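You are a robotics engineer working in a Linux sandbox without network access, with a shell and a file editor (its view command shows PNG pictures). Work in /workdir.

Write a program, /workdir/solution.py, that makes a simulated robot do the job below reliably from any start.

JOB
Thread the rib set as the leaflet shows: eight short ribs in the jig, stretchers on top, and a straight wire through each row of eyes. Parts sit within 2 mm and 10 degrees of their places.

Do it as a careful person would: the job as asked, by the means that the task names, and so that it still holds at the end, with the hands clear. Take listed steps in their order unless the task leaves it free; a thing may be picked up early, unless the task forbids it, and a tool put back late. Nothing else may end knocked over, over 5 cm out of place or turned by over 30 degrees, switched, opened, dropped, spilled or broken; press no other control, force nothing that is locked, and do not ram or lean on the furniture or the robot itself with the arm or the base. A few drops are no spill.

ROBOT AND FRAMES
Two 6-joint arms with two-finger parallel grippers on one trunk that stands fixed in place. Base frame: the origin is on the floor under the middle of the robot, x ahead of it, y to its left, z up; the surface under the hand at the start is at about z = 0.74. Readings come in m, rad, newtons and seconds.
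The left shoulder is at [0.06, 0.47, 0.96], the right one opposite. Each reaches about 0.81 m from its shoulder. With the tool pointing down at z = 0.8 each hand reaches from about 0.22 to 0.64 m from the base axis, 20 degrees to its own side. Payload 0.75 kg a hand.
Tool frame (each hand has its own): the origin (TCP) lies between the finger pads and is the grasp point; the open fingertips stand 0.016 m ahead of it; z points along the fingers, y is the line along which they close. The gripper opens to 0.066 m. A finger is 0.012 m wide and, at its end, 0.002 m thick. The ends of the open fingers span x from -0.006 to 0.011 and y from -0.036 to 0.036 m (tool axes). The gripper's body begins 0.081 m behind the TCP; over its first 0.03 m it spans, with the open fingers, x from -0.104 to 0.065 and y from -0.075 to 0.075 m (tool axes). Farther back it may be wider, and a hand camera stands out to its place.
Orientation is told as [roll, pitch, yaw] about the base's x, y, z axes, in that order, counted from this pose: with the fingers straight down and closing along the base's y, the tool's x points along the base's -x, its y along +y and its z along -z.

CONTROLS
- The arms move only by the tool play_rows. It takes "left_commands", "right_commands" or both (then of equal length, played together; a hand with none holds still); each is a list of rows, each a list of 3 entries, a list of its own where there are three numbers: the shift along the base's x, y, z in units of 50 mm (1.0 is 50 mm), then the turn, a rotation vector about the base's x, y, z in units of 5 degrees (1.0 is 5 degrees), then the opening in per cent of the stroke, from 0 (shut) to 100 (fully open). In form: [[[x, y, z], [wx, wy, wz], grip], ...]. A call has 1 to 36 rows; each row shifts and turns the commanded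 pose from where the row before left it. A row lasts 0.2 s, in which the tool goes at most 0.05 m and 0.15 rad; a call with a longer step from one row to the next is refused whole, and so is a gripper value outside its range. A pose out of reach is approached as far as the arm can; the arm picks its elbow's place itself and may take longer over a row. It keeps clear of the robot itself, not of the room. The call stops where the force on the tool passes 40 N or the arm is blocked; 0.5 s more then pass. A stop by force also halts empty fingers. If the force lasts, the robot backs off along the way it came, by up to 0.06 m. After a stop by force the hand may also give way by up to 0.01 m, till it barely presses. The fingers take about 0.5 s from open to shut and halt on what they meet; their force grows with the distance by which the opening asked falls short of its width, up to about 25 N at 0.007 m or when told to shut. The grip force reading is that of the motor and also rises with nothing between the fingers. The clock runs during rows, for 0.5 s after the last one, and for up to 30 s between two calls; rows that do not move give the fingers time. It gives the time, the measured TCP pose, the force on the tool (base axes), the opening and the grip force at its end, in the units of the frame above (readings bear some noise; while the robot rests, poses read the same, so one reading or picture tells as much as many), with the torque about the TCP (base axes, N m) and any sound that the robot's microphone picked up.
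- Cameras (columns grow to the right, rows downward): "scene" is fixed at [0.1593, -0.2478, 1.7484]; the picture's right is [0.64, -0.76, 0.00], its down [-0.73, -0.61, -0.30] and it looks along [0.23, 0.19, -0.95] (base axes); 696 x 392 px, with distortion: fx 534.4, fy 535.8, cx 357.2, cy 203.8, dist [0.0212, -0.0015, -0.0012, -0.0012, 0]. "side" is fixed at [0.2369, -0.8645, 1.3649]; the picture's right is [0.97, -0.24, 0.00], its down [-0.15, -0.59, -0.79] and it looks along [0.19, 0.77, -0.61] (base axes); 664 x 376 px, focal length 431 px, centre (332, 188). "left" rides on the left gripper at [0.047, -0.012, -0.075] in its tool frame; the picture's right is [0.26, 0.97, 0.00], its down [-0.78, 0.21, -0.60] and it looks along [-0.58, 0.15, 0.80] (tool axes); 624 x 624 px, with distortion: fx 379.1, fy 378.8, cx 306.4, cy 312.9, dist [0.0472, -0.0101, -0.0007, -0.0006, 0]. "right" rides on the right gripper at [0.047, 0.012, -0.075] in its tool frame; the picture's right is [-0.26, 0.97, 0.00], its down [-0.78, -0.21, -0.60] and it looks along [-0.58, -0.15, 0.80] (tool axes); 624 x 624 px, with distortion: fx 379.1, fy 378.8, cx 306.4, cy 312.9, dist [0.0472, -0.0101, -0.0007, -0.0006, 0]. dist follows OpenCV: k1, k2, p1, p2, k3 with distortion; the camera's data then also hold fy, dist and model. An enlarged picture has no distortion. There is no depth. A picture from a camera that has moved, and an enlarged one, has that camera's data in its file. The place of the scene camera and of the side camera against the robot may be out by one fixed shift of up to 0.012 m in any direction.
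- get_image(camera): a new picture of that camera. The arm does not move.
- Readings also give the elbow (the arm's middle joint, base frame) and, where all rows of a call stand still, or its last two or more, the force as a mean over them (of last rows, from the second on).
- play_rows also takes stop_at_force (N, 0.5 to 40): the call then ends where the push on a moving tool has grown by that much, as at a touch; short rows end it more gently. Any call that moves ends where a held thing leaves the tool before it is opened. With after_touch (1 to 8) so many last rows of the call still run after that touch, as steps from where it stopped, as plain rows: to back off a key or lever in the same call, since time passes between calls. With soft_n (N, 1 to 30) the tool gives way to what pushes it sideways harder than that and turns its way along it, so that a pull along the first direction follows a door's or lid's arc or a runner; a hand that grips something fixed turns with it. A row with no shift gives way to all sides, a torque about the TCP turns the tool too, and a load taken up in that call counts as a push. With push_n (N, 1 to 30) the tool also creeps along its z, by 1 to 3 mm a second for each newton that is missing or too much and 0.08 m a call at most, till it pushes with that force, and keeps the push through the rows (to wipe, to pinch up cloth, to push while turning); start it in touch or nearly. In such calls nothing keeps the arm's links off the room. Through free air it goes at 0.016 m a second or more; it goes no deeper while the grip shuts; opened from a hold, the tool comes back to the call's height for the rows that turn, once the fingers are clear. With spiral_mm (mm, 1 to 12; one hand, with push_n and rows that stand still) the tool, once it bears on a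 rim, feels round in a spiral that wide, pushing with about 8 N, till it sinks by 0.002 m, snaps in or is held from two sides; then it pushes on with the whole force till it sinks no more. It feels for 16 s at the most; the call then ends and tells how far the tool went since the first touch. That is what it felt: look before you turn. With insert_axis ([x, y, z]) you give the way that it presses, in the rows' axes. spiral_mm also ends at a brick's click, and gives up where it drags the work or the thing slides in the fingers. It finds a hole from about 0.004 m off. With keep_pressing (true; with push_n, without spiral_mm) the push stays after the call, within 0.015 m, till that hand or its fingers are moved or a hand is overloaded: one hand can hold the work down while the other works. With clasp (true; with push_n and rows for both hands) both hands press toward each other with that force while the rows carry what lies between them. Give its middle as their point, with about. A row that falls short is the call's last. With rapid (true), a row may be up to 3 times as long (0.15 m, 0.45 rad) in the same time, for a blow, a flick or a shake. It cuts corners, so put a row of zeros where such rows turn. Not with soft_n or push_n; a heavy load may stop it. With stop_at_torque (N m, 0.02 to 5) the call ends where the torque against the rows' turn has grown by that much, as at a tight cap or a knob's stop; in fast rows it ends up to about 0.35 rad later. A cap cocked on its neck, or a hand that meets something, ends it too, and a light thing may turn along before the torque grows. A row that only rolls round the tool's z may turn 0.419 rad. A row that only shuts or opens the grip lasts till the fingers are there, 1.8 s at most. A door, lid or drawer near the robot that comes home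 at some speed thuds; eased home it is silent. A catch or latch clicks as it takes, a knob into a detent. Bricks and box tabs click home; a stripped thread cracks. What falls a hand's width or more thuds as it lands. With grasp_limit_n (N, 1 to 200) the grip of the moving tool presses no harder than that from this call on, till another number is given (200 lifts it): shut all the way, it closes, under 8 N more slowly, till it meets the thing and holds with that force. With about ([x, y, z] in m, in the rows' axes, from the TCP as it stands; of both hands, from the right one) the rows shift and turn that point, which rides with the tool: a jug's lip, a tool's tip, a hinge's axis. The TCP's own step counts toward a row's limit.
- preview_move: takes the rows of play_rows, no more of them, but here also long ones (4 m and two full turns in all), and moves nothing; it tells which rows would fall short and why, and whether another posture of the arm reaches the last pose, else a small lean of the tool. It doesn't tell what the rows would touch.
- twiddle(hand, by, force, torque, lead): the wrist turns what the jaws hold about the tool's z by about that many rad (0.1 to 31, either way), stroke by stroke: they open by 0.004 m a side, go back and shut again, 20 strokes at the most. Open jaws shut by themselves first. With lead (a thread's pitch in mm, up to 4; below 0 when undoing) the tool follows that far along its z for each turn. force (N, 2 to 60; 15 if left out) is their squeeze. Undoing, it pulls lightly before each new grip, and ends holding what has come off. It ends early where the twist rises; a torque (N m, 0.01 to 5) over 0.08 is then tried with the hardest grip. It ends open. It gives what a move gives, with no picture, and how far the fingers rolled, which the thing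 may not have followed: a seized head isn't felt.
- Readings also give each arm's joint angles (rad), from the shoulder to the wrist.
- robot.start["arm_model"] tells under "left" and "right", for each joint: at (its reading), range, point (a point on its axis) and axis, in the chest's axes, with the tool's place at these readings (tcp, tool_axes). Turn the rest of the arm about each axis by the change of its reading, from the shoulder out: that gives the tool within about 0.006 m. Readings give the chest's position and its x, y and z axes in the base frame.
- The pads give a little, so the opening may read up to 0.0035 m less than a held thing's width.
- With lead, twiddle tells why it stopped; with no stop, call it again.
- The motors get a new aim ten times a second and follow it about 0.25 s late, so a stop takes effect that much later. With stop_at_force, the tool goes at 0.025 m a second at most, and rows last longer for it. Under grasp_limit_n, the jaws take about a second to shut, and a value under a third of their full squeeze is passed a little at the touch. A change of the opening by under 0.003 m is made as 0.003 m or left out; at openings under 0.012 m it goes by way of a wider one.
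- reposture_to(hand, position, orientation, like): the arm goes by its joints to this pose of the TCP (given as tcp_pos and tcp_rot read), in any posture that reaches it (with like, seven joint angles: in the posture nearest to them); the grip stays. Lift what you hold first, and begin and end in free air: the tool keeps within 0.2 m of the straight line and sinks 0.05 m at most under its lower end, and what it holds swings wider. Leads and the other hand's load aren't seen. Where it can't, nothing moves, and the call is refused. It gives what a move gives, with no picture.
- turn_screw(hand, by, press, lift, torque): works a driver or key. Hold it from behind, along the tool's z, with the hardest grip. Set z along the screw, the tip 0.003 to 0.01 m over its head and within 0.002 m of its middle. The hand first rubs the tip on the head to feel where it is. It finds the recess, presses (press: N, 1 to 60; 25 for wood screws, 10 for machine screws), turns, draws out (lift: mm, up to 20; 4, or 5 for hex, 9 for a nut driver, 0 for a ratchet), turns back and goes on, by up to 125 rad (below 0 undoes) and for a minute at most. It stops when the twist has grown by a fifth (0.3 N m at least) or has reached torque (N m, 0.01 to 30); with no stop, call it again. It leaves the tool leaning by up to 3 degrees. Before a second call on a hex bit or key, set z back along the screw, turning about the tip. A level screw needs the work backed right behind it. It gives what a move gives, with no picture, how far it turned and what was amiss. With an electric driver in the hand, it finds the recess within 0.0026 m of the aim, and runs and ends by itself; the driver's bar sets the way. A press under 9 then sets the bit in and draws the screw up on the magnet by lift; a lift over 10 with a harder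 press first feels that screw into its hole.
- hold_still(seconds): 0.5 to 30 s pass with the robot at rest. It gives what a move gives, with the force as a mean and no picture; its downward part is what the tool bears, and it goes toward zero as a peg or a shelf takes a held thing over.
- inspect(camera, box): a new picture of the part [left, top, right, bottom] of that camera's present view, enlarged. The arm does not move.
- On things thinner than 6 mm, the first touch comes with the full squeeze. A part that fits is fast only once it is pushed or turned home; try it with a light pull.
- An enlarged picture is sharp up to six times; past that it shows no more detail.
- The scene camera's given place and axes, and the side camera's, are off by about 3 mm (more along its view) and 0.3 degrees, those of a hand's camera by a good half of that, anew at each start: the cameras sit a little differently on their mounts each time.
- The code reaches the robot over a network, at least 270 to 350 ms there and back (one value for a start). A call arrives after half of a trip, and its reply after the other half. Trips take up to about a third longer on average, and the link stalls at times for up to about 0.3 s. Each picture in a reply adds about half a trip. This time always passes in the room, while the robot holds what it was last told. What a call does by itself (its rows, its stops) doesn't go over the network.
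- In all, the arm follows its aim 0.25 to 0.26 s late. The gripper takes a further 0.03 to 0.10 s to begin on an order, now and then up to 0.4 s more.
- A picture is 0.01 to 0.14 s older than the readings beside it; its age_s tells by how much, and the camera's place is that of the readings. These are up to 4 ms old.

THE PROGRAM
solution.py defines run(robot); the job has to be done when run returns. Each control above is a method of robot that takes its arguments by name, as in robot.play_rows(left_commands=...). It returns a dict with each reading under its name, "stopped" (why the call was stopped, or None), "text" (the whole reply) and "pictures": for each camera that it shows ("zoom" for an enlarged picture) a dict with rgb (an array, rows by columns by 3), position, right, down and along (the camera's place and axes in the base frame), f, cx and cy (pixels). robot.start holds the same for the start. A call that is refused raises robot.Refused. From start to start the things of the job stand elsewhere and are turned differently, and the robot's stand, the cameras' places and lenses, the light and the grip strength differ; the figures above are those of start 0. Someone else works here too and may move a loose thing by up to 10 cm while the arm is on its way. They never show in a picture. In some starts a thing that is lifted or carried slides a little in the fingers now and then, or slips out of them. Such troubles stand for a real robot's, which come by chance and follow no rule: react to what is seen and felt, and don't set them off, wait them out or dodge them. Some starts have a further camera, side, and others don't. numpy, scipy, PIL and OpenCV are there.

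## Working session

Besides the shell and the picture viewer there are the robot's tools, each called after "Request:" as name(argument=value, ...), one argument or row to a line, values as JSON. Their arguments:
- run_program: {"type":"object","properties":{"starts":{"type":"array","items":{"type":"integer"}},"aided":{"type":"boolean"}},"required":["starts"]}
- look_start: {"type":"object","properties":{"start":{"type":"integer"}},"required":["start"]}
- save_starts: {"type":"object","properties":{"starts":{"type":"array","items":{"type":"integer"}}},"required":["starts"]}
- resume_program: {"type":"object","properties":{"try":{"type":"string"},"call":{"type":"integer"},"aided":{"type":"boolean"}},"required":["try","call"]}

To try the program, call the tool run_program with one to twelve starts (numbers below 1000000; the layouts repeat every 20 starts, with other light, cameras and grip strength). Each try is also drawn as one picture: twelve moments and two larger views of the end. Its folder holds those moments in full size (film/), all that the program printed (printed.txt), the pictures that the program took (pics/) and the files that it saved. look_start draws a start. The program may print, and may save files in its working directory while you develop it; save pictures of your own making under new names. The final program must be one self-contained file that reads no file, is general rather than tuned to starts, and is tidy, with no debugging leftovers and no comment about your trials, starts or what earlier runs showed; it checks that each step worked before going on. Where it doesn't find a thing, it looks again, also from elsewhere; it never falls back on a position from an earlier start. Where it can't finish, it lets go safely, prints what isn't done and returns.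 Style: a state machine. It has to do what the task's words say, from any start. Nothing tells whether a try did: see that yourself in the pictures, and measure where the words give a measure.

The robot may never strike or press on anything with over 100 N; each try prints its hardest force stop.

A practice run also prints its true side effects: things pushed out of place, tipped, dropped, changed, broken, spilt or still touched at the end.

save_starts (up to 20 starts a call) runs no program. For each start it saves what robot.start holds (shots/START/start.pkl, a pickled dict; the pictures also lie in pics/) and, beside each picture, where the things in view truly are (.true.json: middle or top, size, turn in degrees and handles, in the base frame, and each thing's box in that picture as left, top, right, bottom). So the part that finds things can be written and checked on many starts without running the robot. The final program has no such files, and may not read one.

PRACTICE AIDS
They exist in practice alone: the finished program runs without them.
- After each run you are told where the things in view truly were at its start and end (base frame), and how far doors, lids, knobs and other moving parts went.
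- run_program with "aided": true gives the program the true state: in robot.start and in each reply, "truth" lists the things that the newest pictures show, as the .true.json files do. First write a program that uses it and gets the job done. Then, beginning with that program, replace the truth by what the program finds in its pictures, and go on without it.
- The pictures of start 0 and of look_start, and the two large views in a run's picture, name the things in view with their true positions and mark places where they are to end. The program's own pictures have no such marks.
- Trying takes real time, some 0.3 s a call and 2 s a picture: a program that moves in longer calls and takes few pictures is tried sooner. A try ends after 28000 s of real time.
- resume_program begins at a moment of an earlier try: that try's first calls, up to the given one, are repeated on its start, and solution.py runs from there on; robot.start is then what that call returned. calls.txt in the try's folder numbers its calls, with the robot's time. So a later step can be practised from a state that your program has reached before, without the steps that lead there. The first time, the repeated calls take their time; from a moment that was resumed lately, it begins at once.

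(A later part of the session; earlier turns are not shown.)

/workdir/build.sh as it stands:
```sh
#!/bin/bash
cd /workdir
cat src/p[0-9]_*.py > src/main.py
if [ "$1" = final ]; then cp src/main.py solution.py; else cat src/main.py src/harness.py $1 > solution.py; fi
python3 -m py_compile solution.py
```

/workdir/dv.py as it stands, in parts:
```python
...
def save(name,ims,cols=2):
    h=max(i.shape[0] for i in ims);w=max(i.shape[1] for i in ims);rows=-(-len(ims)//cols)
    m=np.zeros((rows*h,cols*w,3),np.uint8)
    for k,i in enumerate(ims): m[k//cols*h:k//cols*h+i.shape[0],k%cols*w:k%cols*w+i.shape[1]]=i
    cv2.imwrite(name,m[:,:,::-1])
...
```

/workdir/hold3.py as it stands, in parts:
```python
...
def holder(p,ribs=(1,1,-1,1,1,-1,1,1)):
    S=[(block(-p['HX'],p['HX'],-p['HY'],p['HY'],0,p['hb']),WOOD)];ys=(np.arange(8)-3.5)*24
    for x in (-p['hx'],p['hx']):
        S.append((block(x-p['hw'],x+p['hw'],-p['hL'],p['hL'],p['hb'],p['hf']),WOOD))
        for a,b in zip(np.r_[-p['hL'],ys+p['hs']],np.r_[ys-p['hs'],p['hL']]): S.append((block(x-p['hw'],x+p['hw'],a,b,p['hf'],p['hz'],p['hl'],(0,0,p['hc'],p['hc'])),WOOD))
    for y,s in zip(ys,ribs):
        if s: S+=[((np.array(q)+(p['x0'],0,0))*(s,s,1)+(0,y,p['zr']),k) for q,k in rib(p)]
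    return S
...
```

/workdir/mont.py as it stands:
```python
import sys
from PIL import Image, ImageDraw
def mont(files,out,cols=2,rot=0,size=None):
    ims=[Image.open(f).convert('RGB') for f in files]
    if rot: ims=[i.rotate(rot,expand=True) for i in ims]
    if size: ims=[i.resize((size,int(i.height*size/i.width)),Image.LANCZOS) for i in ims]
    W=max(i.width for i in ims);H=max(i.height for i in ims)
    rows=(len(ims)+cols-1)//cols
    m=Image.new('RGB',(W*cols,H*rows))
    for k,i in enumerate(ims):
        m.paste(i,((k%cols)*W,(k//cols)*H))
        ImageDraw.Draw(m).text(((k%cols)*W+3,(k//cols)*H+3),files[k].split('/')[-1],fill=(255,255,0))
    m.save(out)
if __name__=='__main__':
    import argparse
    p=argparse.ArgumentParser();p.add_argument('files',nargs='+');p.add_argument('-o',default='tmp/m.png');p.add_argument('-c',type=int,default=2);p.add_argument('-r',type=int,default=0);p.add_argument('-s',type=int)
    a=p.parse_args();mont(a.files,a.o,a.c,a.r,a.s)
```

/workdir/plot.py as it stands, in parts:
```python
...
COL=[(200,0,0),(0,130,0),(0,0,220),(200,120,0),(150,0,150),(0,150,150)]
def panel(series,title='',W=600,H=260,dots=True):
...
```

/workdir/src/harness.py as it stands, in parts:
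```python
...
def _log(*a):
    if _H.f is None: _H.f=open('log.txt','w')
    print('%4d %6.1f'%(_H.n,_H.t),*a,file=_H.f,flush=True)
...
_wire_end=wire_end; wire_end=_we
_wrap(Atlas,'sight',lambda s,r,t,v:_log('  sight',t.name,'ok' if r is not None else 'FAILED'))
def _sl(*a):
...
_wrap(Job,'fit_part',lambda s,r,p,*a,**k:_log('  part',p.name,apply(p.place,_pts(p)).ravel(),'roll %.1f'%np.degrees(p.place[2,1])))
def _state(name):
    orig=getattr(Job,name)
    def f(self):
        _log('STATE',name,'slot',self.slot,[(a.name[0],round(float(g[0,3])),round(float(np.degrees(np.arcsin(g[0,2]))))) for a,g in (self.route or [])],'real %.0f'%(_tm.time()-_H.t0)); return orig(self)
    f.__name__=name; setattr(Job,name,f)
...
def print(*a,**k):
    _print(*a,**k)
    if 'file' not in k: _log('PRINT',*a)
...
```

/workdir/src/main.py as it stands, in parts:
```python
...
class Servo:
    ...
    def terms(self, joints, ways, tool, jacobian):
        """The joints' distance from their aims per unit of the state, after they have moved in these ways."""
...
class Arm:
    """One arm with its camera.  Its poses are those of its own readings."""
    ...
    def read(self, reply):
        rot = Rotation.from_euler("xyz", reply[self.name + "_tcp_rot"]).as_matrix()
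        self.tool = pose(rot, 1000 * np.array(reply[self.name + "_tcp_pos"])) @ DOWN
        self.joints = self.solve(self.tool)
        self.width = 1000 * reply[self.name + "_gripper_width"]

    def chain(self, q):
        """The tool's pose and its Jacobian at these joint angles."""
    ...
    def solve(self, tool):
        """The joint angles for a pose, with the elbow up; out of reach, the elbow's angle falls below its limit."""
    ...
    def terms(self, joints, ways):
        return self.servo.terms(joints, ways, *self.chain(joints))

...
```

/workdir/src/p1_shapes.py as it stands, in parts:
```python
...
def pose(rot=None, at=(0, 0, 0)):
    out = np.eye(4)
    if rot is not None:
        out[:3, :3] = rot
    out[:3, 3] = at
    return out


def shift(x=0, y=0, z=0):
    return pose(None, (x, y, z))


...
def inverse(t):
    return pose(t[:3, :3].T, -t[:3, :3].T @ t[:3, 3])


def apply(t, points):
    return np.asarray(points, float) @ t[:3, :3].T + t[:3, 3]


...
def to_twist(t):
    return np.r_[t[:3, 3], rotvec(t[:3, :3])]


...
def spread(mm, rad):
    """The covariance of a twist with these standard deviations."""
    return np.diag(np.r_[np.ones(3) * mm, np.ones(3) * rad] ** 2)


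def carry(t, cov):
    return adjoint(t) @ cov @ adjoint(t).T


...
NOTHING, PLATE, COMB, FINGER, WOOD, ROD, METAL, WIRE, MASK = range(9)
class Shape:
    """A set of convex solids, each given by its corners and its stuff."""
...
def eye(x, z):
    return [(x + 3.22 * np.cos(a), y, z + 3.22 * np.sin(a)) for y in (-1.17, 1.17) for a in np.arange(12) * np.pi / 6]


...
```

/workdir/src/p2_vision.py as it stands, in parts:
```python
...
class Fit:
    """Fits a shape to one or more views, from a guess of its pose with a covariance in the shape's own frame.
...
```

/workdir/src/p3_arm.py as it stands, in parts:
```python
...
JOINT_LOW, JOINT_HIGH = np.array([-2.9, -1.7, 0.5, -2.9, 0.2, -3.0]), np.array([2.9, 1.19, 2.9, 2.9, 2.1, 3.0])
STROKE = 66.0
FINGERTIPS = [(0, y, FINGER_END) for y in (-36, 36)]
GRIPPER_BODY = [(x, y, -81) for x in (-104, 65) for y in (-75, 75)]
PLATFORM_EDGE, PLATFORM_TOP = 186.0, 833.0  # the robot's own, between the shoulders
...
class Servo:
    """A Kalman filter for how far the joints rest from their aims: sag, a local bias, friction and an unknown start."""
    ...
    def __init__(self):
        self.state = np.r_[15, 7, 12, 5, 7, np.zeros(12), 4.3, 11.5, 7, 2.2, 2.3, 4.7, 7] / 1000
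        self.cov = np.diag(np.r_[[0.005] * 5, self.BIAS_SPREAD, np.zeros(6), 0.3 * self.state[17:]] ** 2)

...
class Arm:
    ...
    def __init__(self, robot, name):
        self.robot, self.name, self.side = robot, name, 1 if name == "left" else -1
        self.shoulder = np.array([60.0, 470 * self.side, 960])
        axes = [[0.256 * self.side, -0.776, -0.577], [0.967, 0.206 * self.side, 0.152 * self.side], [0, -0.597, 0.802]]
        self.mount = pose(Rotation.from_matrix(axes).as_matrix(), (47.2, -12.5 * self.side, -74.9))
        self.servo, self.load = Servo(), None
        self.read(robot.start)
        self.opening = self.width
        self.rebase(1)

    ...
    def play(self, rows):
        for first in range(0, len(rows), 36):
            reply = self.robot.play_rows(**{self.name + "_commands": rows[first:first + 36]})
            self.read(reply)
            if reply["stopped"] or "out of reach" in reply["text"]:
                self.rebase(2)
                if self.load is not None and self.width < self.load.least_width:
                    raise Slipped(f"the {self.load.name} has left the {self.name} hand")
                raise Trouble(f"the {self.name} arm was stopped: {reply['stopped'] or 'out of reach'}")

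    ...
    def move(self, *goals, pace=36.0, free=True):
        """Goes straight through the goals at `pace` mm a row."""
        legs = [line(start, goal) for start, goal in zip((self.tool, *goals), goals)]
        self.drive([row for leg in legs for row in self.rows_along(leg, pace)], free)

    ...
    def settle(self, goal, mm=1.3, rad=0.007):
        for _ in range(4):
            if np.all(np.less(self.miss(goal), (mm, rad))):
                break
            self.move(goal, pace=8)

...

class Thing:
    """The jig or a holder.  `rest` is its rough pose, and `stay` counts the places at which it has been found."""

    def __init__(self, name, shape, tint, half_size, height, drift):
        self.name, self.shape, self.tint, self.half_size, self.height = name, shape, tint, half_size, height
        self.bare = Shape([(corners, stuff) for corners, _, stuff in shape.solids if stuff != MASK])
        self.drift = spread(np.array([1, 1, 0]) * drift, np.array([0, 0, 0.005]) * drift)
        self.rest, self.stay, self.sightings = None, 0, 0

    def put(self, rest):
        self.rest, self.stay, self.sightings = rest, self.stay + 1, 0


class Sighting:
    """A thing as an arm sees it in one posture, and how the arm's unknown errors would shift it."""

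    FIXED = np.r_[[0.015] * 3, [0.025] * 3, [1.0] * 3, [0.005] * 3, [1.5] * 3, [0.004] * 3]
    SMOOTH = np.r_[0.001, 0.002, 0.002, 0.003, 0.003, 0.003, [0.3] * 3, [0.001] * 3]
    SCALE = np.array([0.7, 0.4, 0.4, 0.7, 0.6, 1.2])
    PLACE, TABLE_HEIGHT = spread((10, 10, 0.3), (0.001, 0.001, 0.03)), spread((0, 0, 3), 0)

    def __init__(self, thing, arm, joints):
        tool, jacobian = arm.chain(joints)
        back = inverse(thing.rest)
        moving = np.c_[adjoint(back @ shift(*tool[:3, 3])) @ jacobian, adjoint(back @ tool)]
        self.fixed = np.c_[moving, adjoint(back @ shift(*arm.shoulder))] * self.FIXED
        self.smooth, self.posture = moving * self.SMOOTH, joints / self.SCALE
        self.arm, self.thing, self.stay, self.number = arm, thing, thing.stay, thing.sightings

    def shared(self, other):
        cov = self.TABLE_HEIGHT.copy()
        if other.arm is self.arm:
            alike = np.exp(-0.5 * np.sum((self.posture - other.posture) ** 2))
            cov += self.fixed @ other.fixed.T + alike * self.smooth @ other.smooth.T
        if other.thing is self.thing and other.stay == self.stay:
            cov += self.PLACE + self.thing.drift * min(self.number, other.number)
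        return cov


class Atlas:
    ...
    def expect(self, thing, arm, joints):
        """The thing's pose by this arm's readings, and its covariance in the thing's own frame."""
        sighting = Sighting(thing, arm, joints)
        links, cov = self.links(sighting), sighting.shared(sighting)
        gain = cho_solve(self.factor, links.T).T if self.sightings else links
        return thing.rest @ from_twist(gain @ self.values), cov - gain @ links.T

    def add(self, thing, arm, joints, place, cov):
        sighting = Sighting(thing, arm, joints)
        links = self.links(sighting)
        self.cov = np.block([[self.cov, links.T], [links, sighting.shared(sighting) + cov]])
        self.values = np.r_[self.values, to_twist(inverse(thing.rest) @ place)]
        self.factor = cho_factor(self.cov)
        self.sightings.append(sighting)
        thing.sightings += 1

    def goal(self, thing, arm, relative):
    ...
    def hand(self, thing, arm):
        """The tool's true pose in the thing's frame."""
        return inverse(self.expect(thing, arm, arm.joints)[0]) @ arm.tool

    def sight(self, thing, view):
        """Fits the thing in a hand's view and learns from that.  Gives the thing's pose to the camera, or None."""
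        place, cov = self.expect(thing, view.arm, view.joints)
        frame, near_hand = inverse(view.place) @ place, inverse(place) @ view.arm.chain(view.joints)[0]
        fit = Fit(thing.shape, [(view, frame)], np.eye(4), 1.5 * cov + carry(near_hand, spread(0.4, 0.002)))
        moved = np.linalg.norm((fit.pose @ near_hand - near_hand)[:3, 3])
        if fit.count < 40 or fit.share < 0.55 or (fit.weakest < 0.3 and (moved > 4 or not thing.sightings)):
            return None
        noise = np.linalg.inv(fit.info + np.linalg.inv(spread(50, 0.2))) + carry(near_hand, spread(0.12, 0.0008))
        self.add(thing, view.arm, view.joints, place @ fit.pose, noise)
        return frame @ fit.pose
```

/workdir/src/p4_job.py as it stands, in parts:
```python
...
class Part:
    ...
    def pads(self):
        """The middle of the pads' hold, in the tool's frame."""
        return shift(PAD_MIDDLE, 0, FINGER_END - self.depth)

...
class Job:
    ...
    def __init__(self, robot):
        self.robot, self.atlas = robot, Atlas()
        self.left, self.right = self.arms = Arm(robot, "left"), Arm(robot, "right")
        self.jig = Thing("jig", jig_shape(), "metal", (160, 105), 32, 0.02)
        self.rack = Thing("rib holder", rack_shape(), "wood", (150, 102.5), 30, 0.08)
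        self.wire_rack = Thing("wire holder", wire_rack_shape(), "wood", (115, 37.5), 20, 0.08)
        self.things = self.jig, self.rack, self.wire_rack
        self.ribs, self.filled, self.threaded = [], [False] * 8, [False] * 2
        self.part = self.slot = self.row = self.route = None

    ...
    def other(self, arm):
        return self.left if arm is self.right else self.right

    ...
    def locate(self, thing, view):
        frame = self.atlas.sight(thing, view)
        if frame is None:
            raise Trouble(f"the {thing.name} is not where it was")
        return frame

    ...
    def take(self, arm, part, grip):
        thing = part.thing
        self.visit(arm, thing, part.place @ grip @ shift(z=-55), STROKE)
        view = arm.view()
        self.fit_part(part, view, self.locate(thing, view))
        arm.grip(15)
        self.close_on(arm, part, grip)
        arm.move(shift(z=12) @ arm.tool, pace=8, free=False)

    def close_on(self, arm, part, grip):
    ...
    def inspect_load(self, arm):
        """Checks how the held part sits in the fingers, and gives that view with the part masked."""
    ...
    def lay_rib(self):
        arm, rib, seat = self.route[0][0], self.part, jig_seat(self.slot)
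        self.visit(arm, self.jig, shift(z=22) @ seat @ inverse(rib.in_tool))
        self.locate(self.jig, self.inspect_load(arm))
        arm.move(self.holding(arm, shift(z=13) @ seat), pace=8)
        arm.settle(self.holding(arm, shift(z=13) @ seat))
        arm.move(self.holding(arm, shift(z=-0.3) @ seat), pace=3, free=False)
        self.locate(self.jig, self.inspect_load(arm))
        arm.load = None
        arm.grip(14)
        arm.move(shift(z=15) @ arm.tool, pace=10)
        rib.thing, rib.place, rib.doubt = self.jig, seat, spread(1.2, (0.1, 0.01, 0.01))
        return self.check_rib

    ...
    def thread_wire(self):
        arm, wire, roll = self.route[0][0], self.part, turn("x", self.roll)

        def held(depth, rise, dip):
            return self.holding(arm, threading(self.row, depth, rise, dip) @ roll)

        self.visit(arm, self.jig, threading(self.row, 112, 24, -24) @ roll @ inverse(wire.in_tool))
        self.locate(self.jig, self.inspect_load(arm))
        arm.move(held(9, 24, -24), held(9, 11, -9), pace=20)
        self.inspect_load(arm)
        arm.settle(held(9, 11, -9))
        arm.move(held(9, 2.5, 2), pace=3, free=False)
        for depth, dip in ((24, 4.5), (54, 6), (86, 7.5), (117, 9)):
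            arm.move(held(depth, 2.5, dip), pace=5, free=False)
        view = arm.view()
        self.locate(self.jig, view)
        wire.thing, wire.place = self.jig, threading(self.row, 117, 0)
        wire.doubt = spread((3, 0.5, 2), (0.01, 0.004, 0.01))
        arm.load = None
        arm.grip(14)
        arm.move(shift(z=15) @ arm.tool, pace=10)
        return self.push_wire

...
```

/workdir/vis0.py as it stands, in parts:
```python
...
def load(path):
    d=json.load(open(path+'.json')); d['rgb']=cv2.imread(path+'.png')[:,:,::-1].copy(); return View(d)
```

Request:
resume_program(
  try="005_start2",
  call=217,
)

```text
start 2: the program ran to its end; ended at 459 s after 39 calls; force stops 0; side effects: set lace0 is still touched; picture: runs/006_start2/film.png
truly, at the start (base frame, m): threading jig middle [0.51, 0.035, 0.756], turned -90.0 degrees; short black rib middle [0.506, 0.379, 0.764], turned -90.0 degrees; short black rib middle [0.506, 0.355, 0.764], turned -90.0 degrees; short black rib middle [0.513, 0.331, 0.764], turned 90.0 degrees; short black rib middle [0.506, 0.307, 0.764], turned -90.0 degrees; short black rib middle [0.506, 0.283, 0.764], turned -90.0 degrees; short black rib middle [0.513, 0.259, 0.764], turned 90.0 degrees; short black rib middle [0.507, 0.235, 0.764], turned -90.0 degrees; short black rib middle [0.507, 0.211, 0.764], turned -90.0 degrees; straight wire middle [0.566, -0.255, 0.759], turned -72.0 degrees; straight wire middle [0.532, -0.267, 0.759], turned -72.0 degrees; long rib holder middle [0.51, 0.295, 0.754], turned -90.0 degrees; wire holder middle [0.549, -0.261, 0.75], turned -72.0 degrees
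truly, at the end (base frame, m): threading jig middle [0.511, 0.04, 0.756], turned -89.0 degrees; short black rib middle [0.507, 0.073, 0.765], turned -89.0 degrees; short black rib middle [0.508, 0.051, 0.765], turned -89.0 degrees; short black rib middle [0.507, 0.117, 0.765], turned -89.0 degrees; short black rib middle [0.508, 0.008, 0.766], turned -89.0 degrees; short black rib middle [0.508, 0.029, 0.766], turned -89.0 degrees; short black rib middle [0.507, 0.095, 0.765], turned -89.0 degrees; short black rib middle [0.509, -0.036, 0.766], turned -89.0 degrees; short black rib middle [0.508, -0.014, 0.766], turned -89.0 degrees; straight wire middle [0.647, -0.058, 0.765], turned -89.0 degrees; straight wire middle [0.529, -0.267, 0.759], turned -72.0 degrees; rib set leaflet middle [0.848, -0.068, 0.873], turned -93.0 degrees; wire holder middle [0.545, -0.262, 0.75], turned -72.0 degrees; long rib holder middle [0.51, 0.295, 0.754], turned -90.0 degrees; white tray middle [0.845, -0.415, 0.755], turned -90.0 degrees
the jig is not where it was
calls 39 time 458.5 real 148
```

```bash
cd /workdir/runs; d=$(ls -d */ | tail -1); echo $d; grep -v standout $d/log.txt | grep -v "  rows" | cut -c1-170
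```

```text
006_start2/
   0    0.0 STATE calibrate slot None [] real 0
   0    0.0   fit 4 n 112 share 0.85 weak 0.66 [0.65 0.21 -3.42 |1.8 -0.8 0.7] sd [0.04 0.04 0.12 |1.9 1.7 1.2]
   1    0.0   fit 4 n 109 share 0.88 weak 0.76 [-0.77 -0.92 0.21 |0.6 -1.1 -2.3] sd [0.05 0.04 0.13 |1.9 1.7 1.2]
   1    0.0 STATE survey slot None [] real 4
   2  374.2   travel l at [290. 468. 971.] miss [-0.10 -1.60 -11.20 |10.0 -9.0 7.0] q [ 0.   -0.39  2.26 -0.01  1.26  0.01]
   4  378.5   travel r at [ 331. -151. 1028.] miss [-0.70 -1.00 2.10 |-0.0 2.0 2.0] q [0.87 0.2  1.41 0.   1.53 0.87]
   5  378.5   fit 98 n 276 share 0.81 weak 0.66 [-18.81 2.91 -0.95 |29.5 22.4 -8.0] sd [0.18 0.19 0.53 |4.9 1.9 1.0]
   5  378.5   sight jig ok
   6  384.2   travel r at [ 290. -470.  960.] miss [-0.40 -0.50 -0.40 |2.0 -7.0 5.0] q [-0.   -0.37  2.29 -0.    1.22  0.01]
   8  388.3   travel l at [ 330.  150. 1029.] miss [0.40 -0.20 1.20 |-5.0 0.0 -2.0] q [-0.87  0.21  1.41  0.    1.53 -0.87]
   9  388.3   fit 53 n 178 share 0.90 weak 0.80 [-2.73 -4.02 0.88 |11.8 -1.5 -6.9] sd [0.19 0.20 0.39 |3.8 2.2 1.3]
   9  388.3   sight rib holder ok
  10  393.7   travel l at [289. 468. 962.] miss [1.20 -2.10 -1.50 |7.0 3.0 -0.0] q [-0.   -0.37  2.28 -0.01  1.23 -0.  ]
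  12  397.9   travel r at [ 327. -150. 1028.] miss [2.90 0.10 1.90 |-3.0 2.0 3.0] q [0.87 0.2  1.42 0.   1.52 0.88]
  13  397.9   fit 11 n 117 share 0.87 weak 0.81 [15.49 12.36 0.73 |2.5 -1.1 17.8] sd [0.29 0.35 0.57 |3.5 2.7 2.5]
  13  397.9   sight wire holder ok
  14  402.7   travel r at [ 289. -470.  960.] miss [0.90 0.00 -0.30 |1.0 4.0 -5.0] q [ 0.   -0.37  2.28 -0.    1.23 -0.  ]
  15  407.4   travel l at [509. 404. 869.] miss [0.37 -0.02 0.13 |-9.4 6.5 -0.6] q [-0.15  0.46  1.58  0.02  1.1   1.42]
  16  407.4   fit 53 n 247 share 0.94 weak 0.86 [1.47 2.69 2.31 |-2.9 -6.9 5.3] sd [0.08 0.07 0.16 |1.6 2.1 0.7]
  16  407.4   sight rib holder ok
  17  411.3   travel l at [505. 147. 868.] miss [0.32 -1.48 1.70 |1.9 0.9 -0.2] q [-0.63  0.8   0.97  0.01  1.38  0.96]
  18  411.3   fit 98 n 350 share 0.63 weak 0.56 [5.83 3.32 -0.55 |5.3 -1.6 2.0] sd [0.08 0.05 0.15 |1.2 1.9 0.7]
  18  411.3   sight jig ok
  18  411.3 STATE choose slot None [] real 64
  18  411.3 STATE take_wire slot None [] real 64
  19  416.8   travel l at [290. 469. 960.] miss [0.00 -0.70 0.00 |0.0 -4.0 2.0] q [-0.   -0.37  2.29  0.    1.22 -0.  ]
  20  420.8   travel r at [ 533. -223.  868.] miss [-1.43 -1.62 1.28 |5.7 -2.5 2.5] q [0.47 0.73 1.11 0.03 1.31 1.72]
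  21  420.8   fit 11 n 202 share 0.82 weak 0.73 [0.99 1.09 3.16 |0.9 14.5 1.1] sd [0.06 0.05 0.16 |3.9 1.6 0.7]
  21  420.8   sight wire holder ok
  21  420.8   fit wire n 130 share 0.99 weak 0.99 [0.02 -0.26 -0.01 |-0.0 0.0 -0.5] sd [1.50 0.04 0.40 |40.0 3.0 0.6]
  21  420.8   part wire [-109.98   17.79   17.89  110.02   17.69   17.89] roll -0.0
  21  420.8   wire_end 1 0.0
  21  420.8   fit wire n 136 share 0.98 weak 0.96 [-0.00 0.05 -0.00 |0.0 -0.2 -1.0] sd [1.50 0.07 0.40 |40.0 3.0 0.8]
  21  420.8   part wire [-110.    -17.84   17.88  110.    -18.06   17.91] roll 0.0
  21  420.8   wire_end 1 0.5
  22  424.5   travel r at [ 581. -299.  825.] miss [0.01 -0.08 0.17 |0.9 -3.3 -2.0] q [0.18 0.86 1.05 0.4  1.28 1.31]
  23  424.5   fit 11 n 175 share 0.94 weak 0.83 [-0.69 0.11 -0.15 |-4.8 -0.4 1.5] sd [0.08 0.05 0.18 |3.9 1.8 0.8]
  23  424.5   sight wire holder ok
  23  424.5   fit wire n 95 share 0.98 weak 0.98 [-0.00 0.06 -0.00 |0.0 0.0 0.5] sd [1.50 0.05 0.40 |40.0 3.0 0.8]
  23  424.5   part wire [-109.99   17.79   17.9   110.01   17.8    17.88] roll 0.0
  25  429.8   move r at [ 576. -280.  773.] miss [0.01 -0.28 0.44 |-1.2 -3.0 -3.5] q [0.22 0.94 1.08 0.42 1.17 1.3 ]
  26  429.8   fit 11 n 133 share 0.92 weak 0.74 [-0.20 -0.02 -0.61 |-2.8 1.1 -0.3] sd [0.12 0.04 0.11 |3.2 1.1 1.0]
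  26  429.8   sight wire holder ok
  26  429.8   fit wire n 94 share 0.94 weak 0.93 [-0.01 0.16 -0.01 |-0.0 0.1 0.6] sd [1.50 0.06 0.40 |40.0 3.0 0.7]
  26  429.8   part wire [-110.     17.88   17.89  110.     18.02   17.86] roll 0.0
  28  433.7   move r at [ 571. -281.  779.] miss [-0.88 -3.33 4.67 |16.9 5.0 10.2] q [0.22 0.93 1.08 0.42 1.2  1.32]
  28  433.7 STATE thread_wire slot None [('r', 26, -20)] real 91
  29  438.5   travel r at [641. -89. 795.] miss [-0.44 -0.56 0.63 |1.4 -0.3 0.5] q [ 0.58  1.04  0.92 -0.01  0.49  2.08]
  30  438.5   fit wire n 32 share 0.97 weak 0.96 [-0.00 0.29 -0.44 |-0.0 -1.1 -0.7] sd [1.00 0.13 0.93 |30.1 9.4 2.0]
  30  438.5   load in jig [ 135.59   15.82   44.08  135.3  -204.18   44.25] roll 32.8
  30  438.5   fit 98 n 282 share 0.74 weak 0.64 [-0.75 0.20 -0.29 |-3.9 3.9 0.9] sd [0.10 0.12 0.38 |2.5 1.8 1.1]
  30  438.5   sight jig ok
  31  442.6   move r at [ 640. -192.  782.] miss [-0.02 0.21 0.86 |-6.6 -1.0 7.0] q [0.42 0.88 1.3  0.27 0.29 1.7 ]
  32  442.6   fit wire n 32 share 0.99 weak 0.99 [-0.00 -0.07 0.11 |0.0 0.8 0.5] sd [1.00 0.13 0.93 |30.1 9.4 2.0]
  32  442.6   load in jig [ 136.52  -86.69   30.47  134.99 -306.67   32.87] roll 33.0
  33  444.5   move r at [ 640. -192.  782.] miss [-0.11 0.25 0.80 |-1.3 -0.4 1.7] q [0.42 0.88 1.29 0.27 0.29 1.69]
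  34  446.7   move r at [ 640. -193.  776.] miss [-0.16 0.91 -1.38 |-1.8 3.5 -0.2] q [0.43 0.89 1.29 0.23 0.29 1.72]
  35  449.0   move r at [ 640. -178.  776.] miss [-0.94 1.18 -0.79 |-5.0 2.9 5.9] q [0.46 0.91 1.24 0.1  0.32 1.86]
  36  452.0   move r at [ 640. -148.  775.] miss [-2.17 1.02 -0.92 |-7.8 3.1 9.3] q [ 0.51  0.96  1.13 -0.01  0.38  2.  ]
  37  455.2   move r at [ 644. -122.  773.] miss [-9.35 2.95 0.47 |-2.1 -5.8 14.0] q [ 0.55  1.03  0.98 -0.09  0.48  2.1 ]
  38  458.5   move r at [644. -87. 774.] miss [-5.80 3.13 0.36 |-5.7 0.3 18.2] q [ 0.6   1.12  0.8  -0.13  0.58  2.17]
  39  458.5   fit 98 n 225 share 0.19 weak 0.04 [2.60 -0.97 0.32 |-2.7 -4.1 1.6] sd [0.20 0.27 0.56 |3.6 2.6 2.2]
  39  458.5   sight jig FAILED
  39  458.5 PRINT the jig is not where it was
```

```bash
cd /workdir/runs/006_start2; grep "  rows" log.txt | tail -13 | cut -c1-120; python3 ../../mont.py o0026_r.jpg $(ls pics/*right.png | tail -3) -c 2 -o /workdir/tmp/m.png
```

```text
  22  424.5   rows r 7 w 66.0 ff 0.1 F [-6.8, -0.9, 0.8] 
  24  426.9   rows r 1 w 15.0 ff 0.0 F [-6.3, -1.1, 0.7] 
  25  429.8   rows r 10 w 15.0 ff 0.1 F [1.6, -0.5, 1.8] 
  27  431.9   rows r 1 w 0.0 ff 32.3 F [-5.7, -1.4, 2.4] 
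  28  433.7   rows r 4 w 0.0 ff 31.9 F [0.6, 0.2, -2.6] 
  29  438.5   rows r 19 w 0.0 ff 32.3 F [-7.8, -4.3, 0.8] 
  31  442.6   rows r 12 w 0.0 ff 32.8 F [-5.8, -2.8, 3.2] 
  33  444.5   rows r 2 w 0.0 ff 32.7 F [-1.4, 0.0, -1.9] 
  34  446.7   rows r 6 w 0.0 ff 32.3 F [-4.2, -2.6, 1.6] 
  35  449.0   rows r 7 w 0.0 ff 32.5 F [-6.3, -4.1, 2.7] 
  36  452.0   rows r 10 w 0.0 ff 32.7 F [-6.5, -4.9, 2.2] 
  37  455.2   rows r 11 w 0.0 ff 33.2 F [-4.4, -4.5, 1.7] 
  38  458.5   rows r 12 w 0.0 ff 32.5 F [-6.4, -6.3, 1.8] 
```

View /workdir/tmp/m.png

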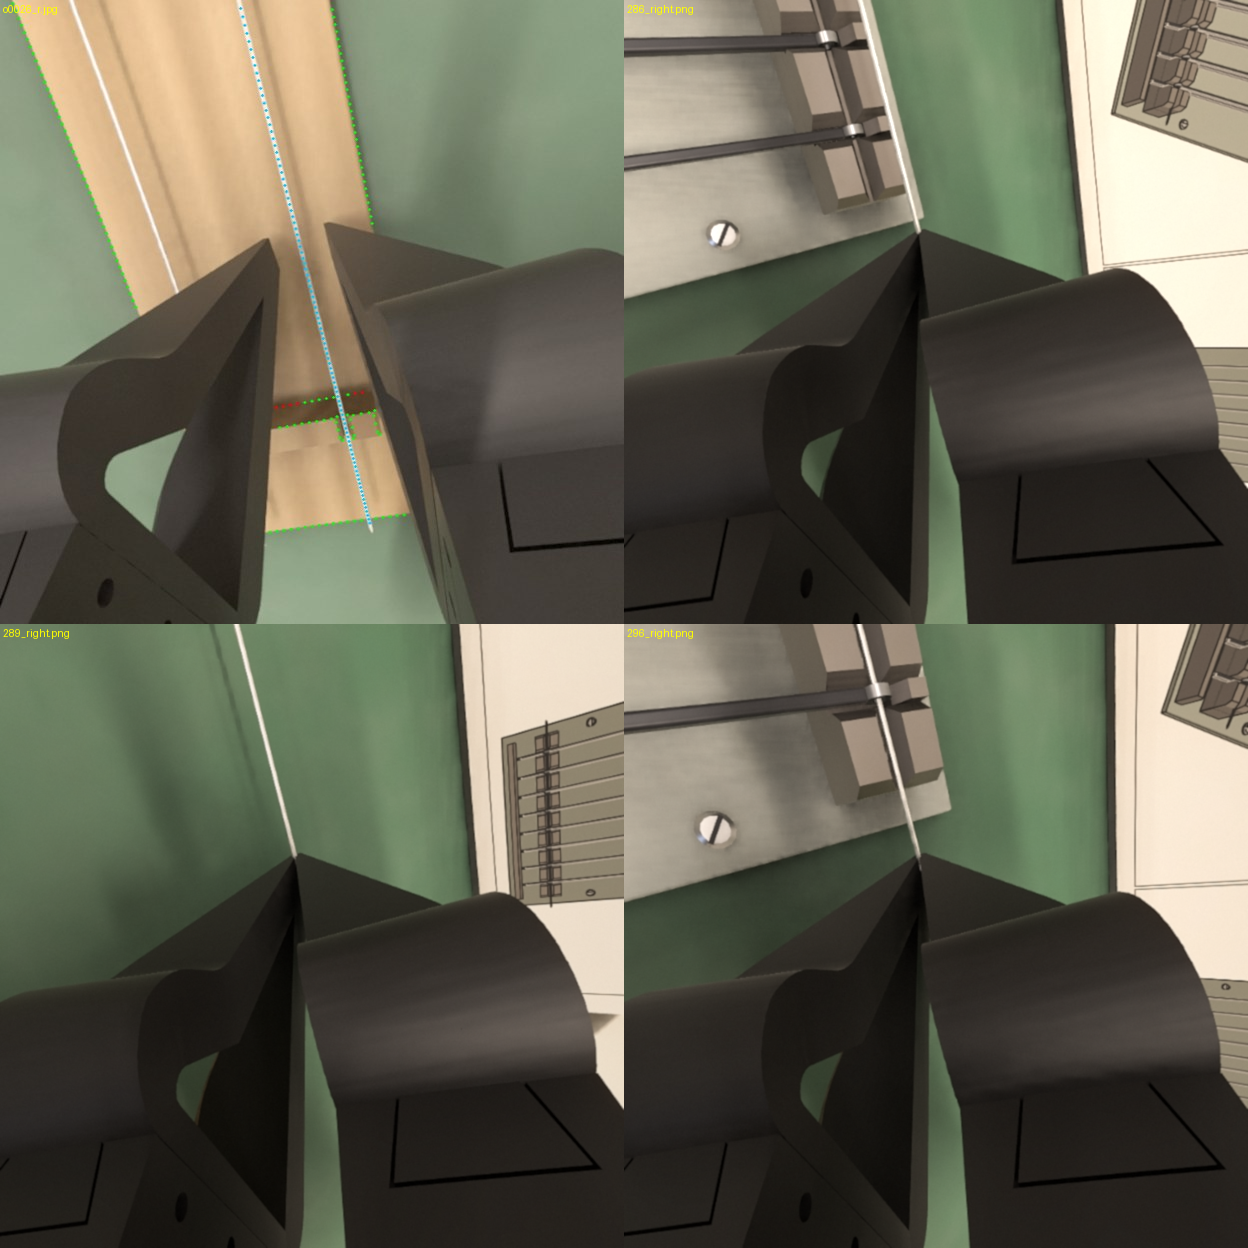

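```bash
cd /workdir; cat > show.py <<'E'
import pickle,sys,numpy as np
np.set_printoptions(precision=2,suppress=True,linewidth=190)
run,a,b=sys.argv[1],int(sys.argv[2]),int(sys.argv[3])
s,c=pickle.load(open(f'/workdir/runs/{run}/calls.pkl','rb'))
for n,(fn,k,r) in enumerate(c,1):
    if a<=n<=b and fn=='play_rows':
        h='left' if 'left_commands' in k else 'right'; rows=k[h+'_commands']
        print(n,h[0],len(rows),'cmd',np.round(np.sum([x[0] for x in rows],0)*50,1),np.round(np.radians(np.sum([x[1] for x in rows],0)*5)*1e3),'p',np.array(r[h+'_tcp_pos'])*1e3,np.array(r[h+'_tcp_rot'])*1e3,'F',r[h+'_contact_force'],r[h+'_wrist_torque'],'w',r[h+'_gripper_width'])
E
python3 show.py 006_start2 22 38; cd runs/006_start2; ls film; python3 ../../mont.py film/0[789]* film/1* -c 3 -o /workdir/tmp/m.png
```

```text
22 r 7 cmd [ 51.9 -82.6 -42.5] [345.  79.  -2.] p [ 581.  -299.1  825.1] [   23.   384. -1255.] F [-6.8, -0.9, 0.8] [-0.06, 0.02, 0.0] w 0.066
24 r 1 cmd [0 0 0] [0. 0. 0.] p [ 581.7 -298.5  825.8] [   24.   387. -1253.] F [-6.3, -1.1, 0.7] [-0.02, -0.04, -0.07] w 0.015
25 r 10 cmd [-11.1  23.6 -56.2] [-3. 21.  8.] p [ 575.8 -280.5  773. ] [   21.   383. -1257.] F [1.6, -0.5, 1.8] [-0.01, 0.03, 0.09] w 0.015
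27 r 1 cmd [0 0 0] [0. 0. 0.] p [ 574.7 -280.7  771.6] [   14.   384. -1260.] F [-5.7, -1.4, 2.4] [-0.08, -0.11, 0.01] w 0.0
28 r 4 cmd [ 5.1 -2.5 25.8] [  0. -20. -11.] p [ 571.3 -280.8  778.9] [   -7.   389. -1271.] F [0.6, 0.2, -2.6] [0.02, -0.04, 0.03] w 0.0
29 r 19 cmd [ 65.8 194.    6.3] [  65. -605. -291.] p [640.9 -88.8 794.9] [  632.   312. -1391.] F [-7.8, -4.3, 0.8] [-0.06, 0.04, -0.02] w 0.0
31 r 12 cmd [  -1.8 -101.7  -14.3] [-25.  -5.  -8.] p [ 640.1 -192.3  782.5] [  639.   295. -1404.] F [-5.8, -2.8, 3.2] [-0.04, 0.12, 0.04] w 0.0
33 r 2 cmd [ 6.  -5.  16.4] [  6. -20.  -2.] p [ 640.2 -192.4  782.5] [  635.   292. -1400.] F [-1.4, 0.0, -1.9] [0.01, -0.09, 0.0] w 0.0
34 r 6 cmd [ -6.7   5.2 -24.9] [-26.  25.   6.] p [ 639.5 -192.9  776.1] [  632.   275. -1397.] F [-4.2, -2.6, 1.6] [0.09, 0.02, 0.05] w 0.0
35 r 7 cmd [-0.6 15.7  0. ] [-18.   4.   2.] p [ 640.1 -177.9  775.6] [  628.   260. -1402.] F [-6.3, -4.1, 2.7] [0.15, -0.05, 0.05] w 0.0
36 r 10 cmd [-0.3 31.   0.3] [-9.  3.  3.] p [ 640.2 -148.5  775.2] [  625.   252. -1403.] F [-6.5, -4.9, 2.2] [0.13, -0.08, -0.01] w 0.0
37 r 11 cmd [-0.4 32.9  0.5] [-9.  3.  3.] p [ 643.9 -122.3  773.4] [  612.   237. -1410.] F [-4.4, -4.5, 1.7] [-0.03, 0.06, -0.19] w 0.0
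38 r 12 cmd [-0.4 31.8  0.6] [-10.   3.   4.] p [643.6 -87.2 774.4] [  611.   234. -1407.] F [-6.4, -6.3, 1.8] [0.08, -0.08, -0.09] w 0.0
00_0s.png
01_27s.png
02_56s.png
03_85s.png
04_110s.png
05_138s.png
06_164s.png
07_207s.png
08_258s.png
09_326s.png
10_385s.png
11_459s.png
```

```bash
cd /workdir; cat > t12.py <<'E'
from dv import *
import plot
class R: pass
def series(run,name):
    s,c=pickle.load(open(f'runs/{run}/calls.pkl','rb'))
    r=R(); r.start=s; arm=Arm(r,name); aim=arm.aim.copy(); out=[]
    q0=arm.joints; a0=arm.solve(aim)
    for n,(fn,k,rep) in enumerate(c,1):
        if fn!='play_rows' or name+'_commands' not in k: continue
        rows=k[name+'_commands']
        for mv,tw,g in rows:
            aim=pose(Rotation.from_rotvec(np.radians(np.array(tw)*5)).as_matrix()@aim[:3,:3],aim[:3,3]+50*np.array(mv))
        arm.read(rep); a=arm.solve(aim); J=arm.chain(arm.joints)[1].copy(); J[:3]/=1e3
        tau=J.T@np.r_[rep[name+'_contact_force'],rep[name+'_wrist_torque']]
        out.append(dict(n=n,rows=len(rows),dq=arm.joints-q0,da=a-a0,lag=arm.joints-a,tau=tau,q=arm.joints,sag=arm.terms(arm.joints,np.zeros(6))[:,:5]@arm.servo.state[:5]))
        q0=arm.joints;a0=a
    return out
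def scatter(x,y,title,c=None):
    im=plot.panel([(np.array([x.min()]*2),np.array([y.min()]*2)),(np.array([x.max()]*2),np.array([y.max()]*2))],title,400,260)
    for k,(a,b) in enumerate(zip(x,y)): cv2.circle(im,(int(45+(a-x.min())/np.ptp(x)*345),int(240-(b-y.min())/np.ptp(y)*220)),2,plot.COL[0 if c is None else c[k]],-1)
    return im
if __name__=='__main__':
    ims=[]
    for run,name in (('005_start2','left'),('006_start2','right')):
        S=series(run,name)
        for j in range(6):
            ims.append(scatter(np.array([1e3*(d['lag']-d['sag'])[j] for d in S]),np.array([d['tau'][j] for d in S]),f'{run} q{j+1}',[0 if d['rows']>1 else 2 for d in S]))
    save('tmp/m.png',ims,3)
    for d in S:
        if d['n']>=22: print(d['n'],' | '.join('%6.1f %6.1f %5.1f %5.2f'%(np.clip(1e3*d['da'][j],-999,999),np.clip(1e3*d['dq'][j],-999,999),1e3*(d['lag']-d['sag'])[j],d['tau'][j]) for j in (0,1,2,4)))
E
python3 t12.py
```

```text
22 -301.4 -289.9   3.7  0.69 |  131.0  134.3 -15.3  0.52 |  -48.5  -54.6  19.2  1.77 |  -33.8  -26.8  -6.6  1.40
24    0.0   -0.2   3.5  0.44 |    0.0    2.7 -12.7  0.44 |    0.0   -6.9  12.3  1.59 |    0.0    4.5  -2.1  1.22
25   45.7   35.7  -6.5 -0.47 |   81.5   78.3 -16.1 -1.22 |   40.7   34.3   6.3 -0.91 | -106.9 -116.0 -11.2 -0.22
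27    0.0   -0.1  -6.6  0.37 |    0.0    2.9 -13.2 -0.29 |    0.0   -0.6   5.8  1.13 |    0.0    3.8  -7.4  1.09
28   -5.1    0.0  -1.5  0.02 |  -44.1  -12.3  18.6  1.25 |   -6.8   -0.7  11.9  0.45 |   25.9   29.5  -3.7 -0.20
29  364.9  365.9  -0.5  0.46 |  142.9  108.0 -17.0  0.98 | -178.1 -163.0  23.4  2.10 | -712.2 -713.1  -9.8  1.33
31 -153.0 -158.3  -5.7  0.03 | -166.3 -161.6 -10.6 -0.79 |  387.0  379.8  17.4  1.01 | -199.8 -205.1 -14.7  0.71
33  -12.0   -0.9   5.4  0.39 |  -25.6    1.2  16.2  1.36 |   -1.6   -5.0  14.1  1.04 |    8.5    8.9 -14.3  0.36
34   16.9    3.5  -8.0 -0.29 |   43.7   12.0 -15.6 -0.15 |  -10.0   -3.6  20.6  0.99 |   -3.5   -3.4 -14.3  0.53
35   31.1   30.5  -8.7 -0.49 |   23.0   23.9 -15.0 -0.49 |  -53.9  -52.4  21.8  1.27 |   37.5   29.9 -22.0  0.71
36   52.2   50.9 -10.0 -0.76 |   51.6   47.9 -19.2 -0.10 | -110.9 -100.9  31.5  1.50 |   64.8   56.1 -30.7  0.86
37   52.2   41.4 -20.8 -1.29 |   69.4   72.2 -17.0  0.05 | -147.2 -150.7  27.7  1.16 |   88.0   97.7 -20.9  0.87
38   47.4   52.1 -16.1 -1.32 |   91.2   87.6 -21.3  0.27 | -191.1 -184.7  33.7  1.48 |  111.7  103.6 -28.9  1.13
```

View /workdir/tmp/m.png

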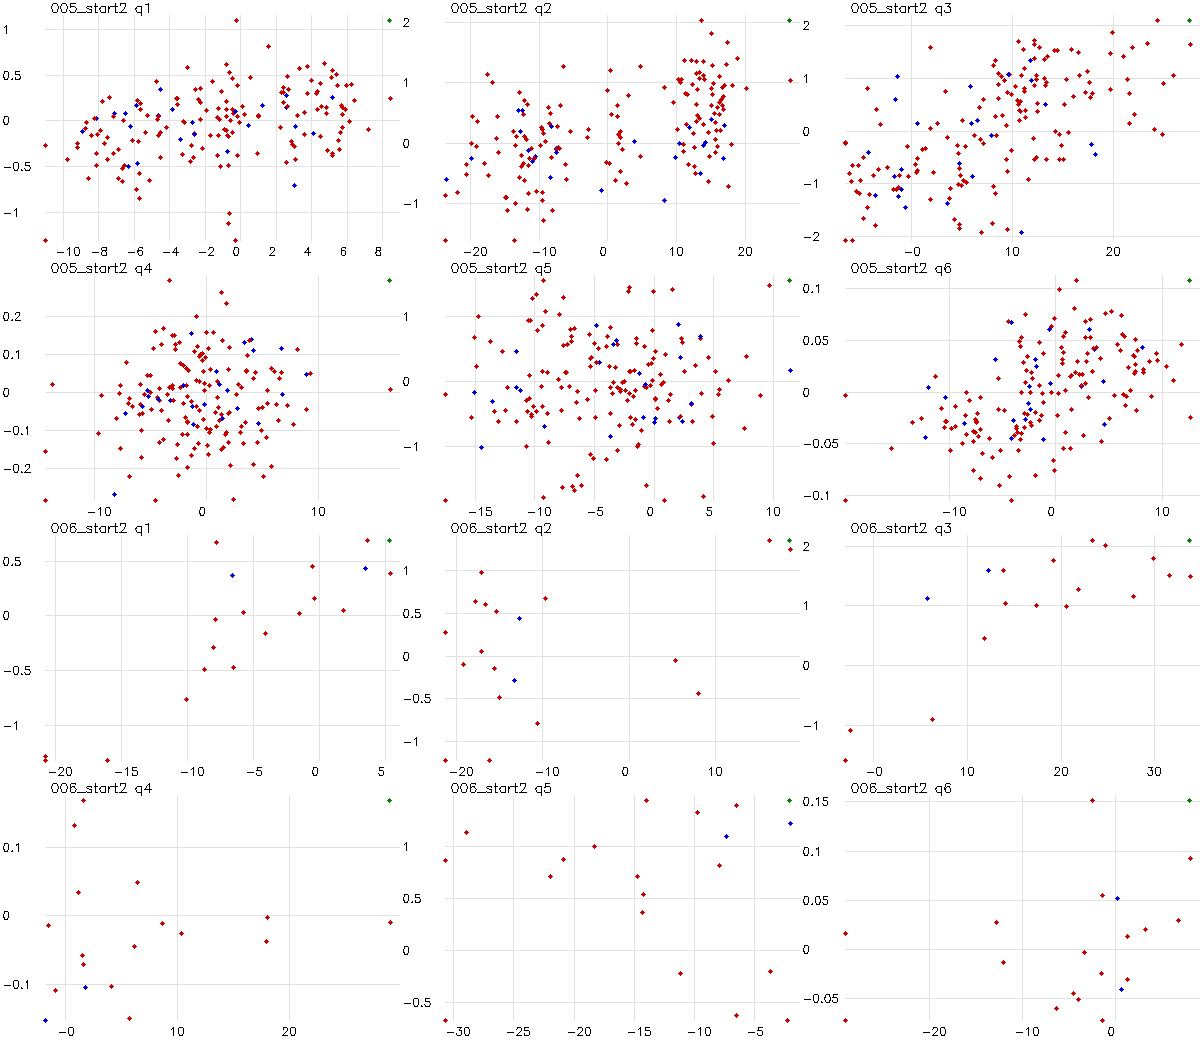

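```bash
cd /workdir; python3 - <<'E'
p='src/p3_arm.py'; s=open(p).read()
s=s.replace("4.3, 11.5, 7, 2.2, 2.3, 4.7, 7]","4.5, 13, 7, 2.2, 2.3, 4.7, 9]")
s=s.replace("self.servo, self.load = Servo(), None","self.servo, self.load, self.squeeze = Servo(), None, FIRM")
s=s.replace("STROKE = 66.0\n","STROKE = 66.0\nFIRM, LIGHT = 200, 4                        # limits to the squeeze, in newtons\n")
s=s.replace("""self.robot.play_rows(**{self.name + "_commands": rows[first:first + 36]})""","""self.robot.play_rows(grasp_limit_n=self.squeeze, **{self.name + "_commands": rows[first:first + 36]})""")
a=s.index("class Thing:"); b=s.index("class Sighting:")
s=s[:a]+'''class Thing:
    """The jig or a holder.  `rest` is its rough pose, and `stay` counts the places at which it has been found."""

    def __init__(self, name, shape, tint, half_size):
        self.name, self.shape, self.tint, self.half_size = name, shape, tint, half_size
        self.bare = Shape([(corners, stuff) for corners, _, stuff in shape.solids if stuff != MASK])
        self.rest, self.stay, self.seen, self.wander = None, 0, False, 0.0

    def put(self, rest):
        self.rest, self.stay, self.seen, self.wander = rest, self.stay + 1, False, 100.0

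    def disturb(self, mm):
        """Allows for its having slid about this far."""
        self.wander += mm ** 2


'''+s[b:]
s=s.replace("PLACE, TABLE_HEIGHT = spread((10, 10, 0.3), (0.001, 0.001, 0.03)), spread((0, 0, 3), 0)","SLIDE, SEAT, TABLE_HEIGHT = spread((1, 1, 0), (0, 0, 0.004)), spread(0.3, 0.001), spread((0, 0, 3), 0)")
s=s.replace("self.arm, self.thing, self.stay, self.number = arm, thing, thing.stay, thing.sightings","self.arm, self.thing, self.stay, self.wander = arm, thing, thing.stay, thing.wander")
s=s.replace("cov += self.PLACE + self.thing.drift * min(self.number, other.number)","cov += self.SEAT + self.SLIDE * min(self.wander, other.wander)")
s=s.replace("        thing.sightings += 1\n","        thing.seen = True\n")
a=s.index("    def sight(self")
s=s[:a]+'''    def sight(self, thing, view, slides=(0, 4)):
        """Fits the thing in a hand's view and learns from that.  Gives the thing's pose to the camera, or None."""
        place, cov = self.expect(thing, view.arm, view.joints)
        frame, near_hand = inverse(view.place) @ place, inverse(place) @ view.arm.chain(view.joints)[0]
        for slide in slides:
            doubt = 1.5 * cov + carry(near_hand, spread(0.4, 0.002)) + Sighting.SLIDE * slide ** 2
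            fit = Fit(thing.shape, [(view, frame)], np.eye(4), doubt)
            moved = np.linalg.norm((fit.pose @ near_hand - near_hand)[:3, 3])
            if fit.count >= 40 and fit.share >= 0.55 and (fit.weakest >= 0.3 or (thing.seen and moved < 4)):
                break
        else:
            return None
        noise = np.linalg.inv(fit.info + np.linalg.inv(spread(50, 0.2))) + carry(near_hand, spread(0.12, 0.0008))
        step = to_twist(fit.pose)
        if step @ np.linalg.solve(cov + noise, step) > 30:
            thing.disturb(np.hypot(moved, step[5] / 0.004))
        self.add(thing, view.arm, view.joints, place @ fit.pose, noise)
        return frame @ fit.pose
'''
open(p,'w').write(s)
p='src/p4_job.py'; s=open(p).read()
s=s.replace(', (160, 105), 32, 0.02)',', (160, 105))').replace(', (150, 102.5), 30, 0.08)',', (150, 102.5))').replace(', (115, 37.5), 20, 0.08)',', (115, 37.5))')
s=s.replace("""        arm.move(shift(z=12) @ arm.tool, pace=8, free=False)
""","""        arm.move(shift(z=14) @ arm.tool, pace=8)
        thing.disturb(1)
""")
s=s.replace("""        arm.settle(held(9, 11, -9))
        arm.move(held(9, 2.5, 2), pace=3, free=False)
        for depth, dip in ((24, 4.5), (54, 6), (86, 7.5), (117, 9)):
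            arm.move(held(depth, 2.5, dip), pace=5, free=False)
        view = arm.view()
""","""        arm.settle(held(9, 11, -9))
        arm.squeeze = LIGHT
        arm.move(held(9, 2, 2), pace=3, free=False)
        for depth, dip in ((24, 4.5), (54, 6), (86, 7.5), (117, 9)):
            arm.move(held(depth, 2, dip), pace=5, free=False)
            _peek(self, arm)
        self.jig.disturb(1)
        view = arm.view()
        arm.squeeze = FIRM
""")
s=s.replace("""        self.locate(self.jig, self.inspect_load(arm))
        arm.load = None
""","""        self.jig.disturb(0.3)
        self.locate(self.jig, self.inspect_load(arm))
        arm.load = None
""")
open(p,'w').write(s)
p='src/harness.py'; s=open(p).read()
s=s.replace("lambda s,r,t,v:_log('  sight'","lambda s,r,t,v,*a,**k:_log('  sight'")
s=s.replace("def _state(name):","""def _peek(job,arm):
    p=arm.load; v=arm.view(); t=p.in_tool
    f=Fit(None,[(v,inverse(arm.mount))],t,carry(inverse(t)@p.pads(),spread((1,.1,.2),(.003,.06,.002))),kind=Ridges)
    _log('  PEEK pitch %.0f yaw %.0f'%tuple(to_twist(inverse(t)@f.pose)[4:]*1e3),'hold',apply(job.atlas.hand(job.jig,arm)@t,(18,0,0)))
def _state(name):""")
open(p,'w').write(s)
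E
./build.sh
```

```text
(no output)
```

Request:
resume_program(
  try="005_start2",
  call=217,
)

```text
start 2: the program ran to its end; ended at 492 s after 57 calls; force stops 0; side effects: none; picture: runs/007_start2/film.png
truly, at the start (base frame, m): threading jig middle [0.51, 0.035, 0.756], turned -90.0 degrees; short black rib middle [0.506, 0.379, 0.764], turned -90.0 degrees; short black rib middle [0.506, 0.355, 0.764], turned -90.0 degrees; short black rib middle [0.513, 0.331, 0.764], turned 90.0 degrees; short black rib middle [0.506, 0.307, 0.764], turned -90.0 degrees; short black rib middle [0.506, 0.283, 0.764], turned -90.0 degrees; short black rib middle [0.513, 0.259, 0.764], turned 90.0 degrees; short black rib middle [0.507, 0.235, 0.764], turned -90.0 degrees; short black rib middle [0.507, 0.211, 0.764], turned -90.0 degrees; straight wire middle [0.566, -0.255, 0.759], turned -72.0 degrees; straight wire middle [0.532, -0.267, 0.759], turned -72.0 degrees; long rib holder middle [0.51, 0.295, 0.754], turned -90.0 degrees; wire holder middle [0.549, -0.261, 0.75], turned -72.0 degrees
truly, at the end (base frame, m): threading jig middle [0.512, 0.041, 0.756], turned -89.0 degrees; short black rib middle [0.507, 0.074, 0.765], turned -89.0 degrees; short black rib middle [0.508, 0.052, 0.765], turned -89.0 degrees; short black rib middle [0.507, 0.117, 0.765], turned -89.0 degrees; short black rib middle [0.509, 0.008, 0.765], turned -89.0 degrees; short black rib middle [0.508, 0.03, 0.765], turned -89.0 degrees; short black rib middle [0.507, 0.096, 0.765], turned -89.0 degrees; short black rib middle [0.51, -0.036, 0.765], turned -89.0 degrees; short black rib middle [0.509, -0.01, 0.768], turned -87.0 degrees; straight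 wire middle [0.646, 0.034, 0.773], turned -88.0 degrees; straight wire middle [0.532, -0.267, 0.759], turned -72.0 degrees; wire holder middle [0.549, -0.261, 0.75], turned -72.0 degrees; rib set leaflet middle [0.848, -0.068, 0.873], turned -93.0 degrees; long rib holder middle [0.51, 0.295, 0.754], turned -90.0 degrees; white tray middle [0.845, -0.415, 0.755], turned -90.0 degrees
the wire is not where it was
calls 57 time 490.7 real 190
```

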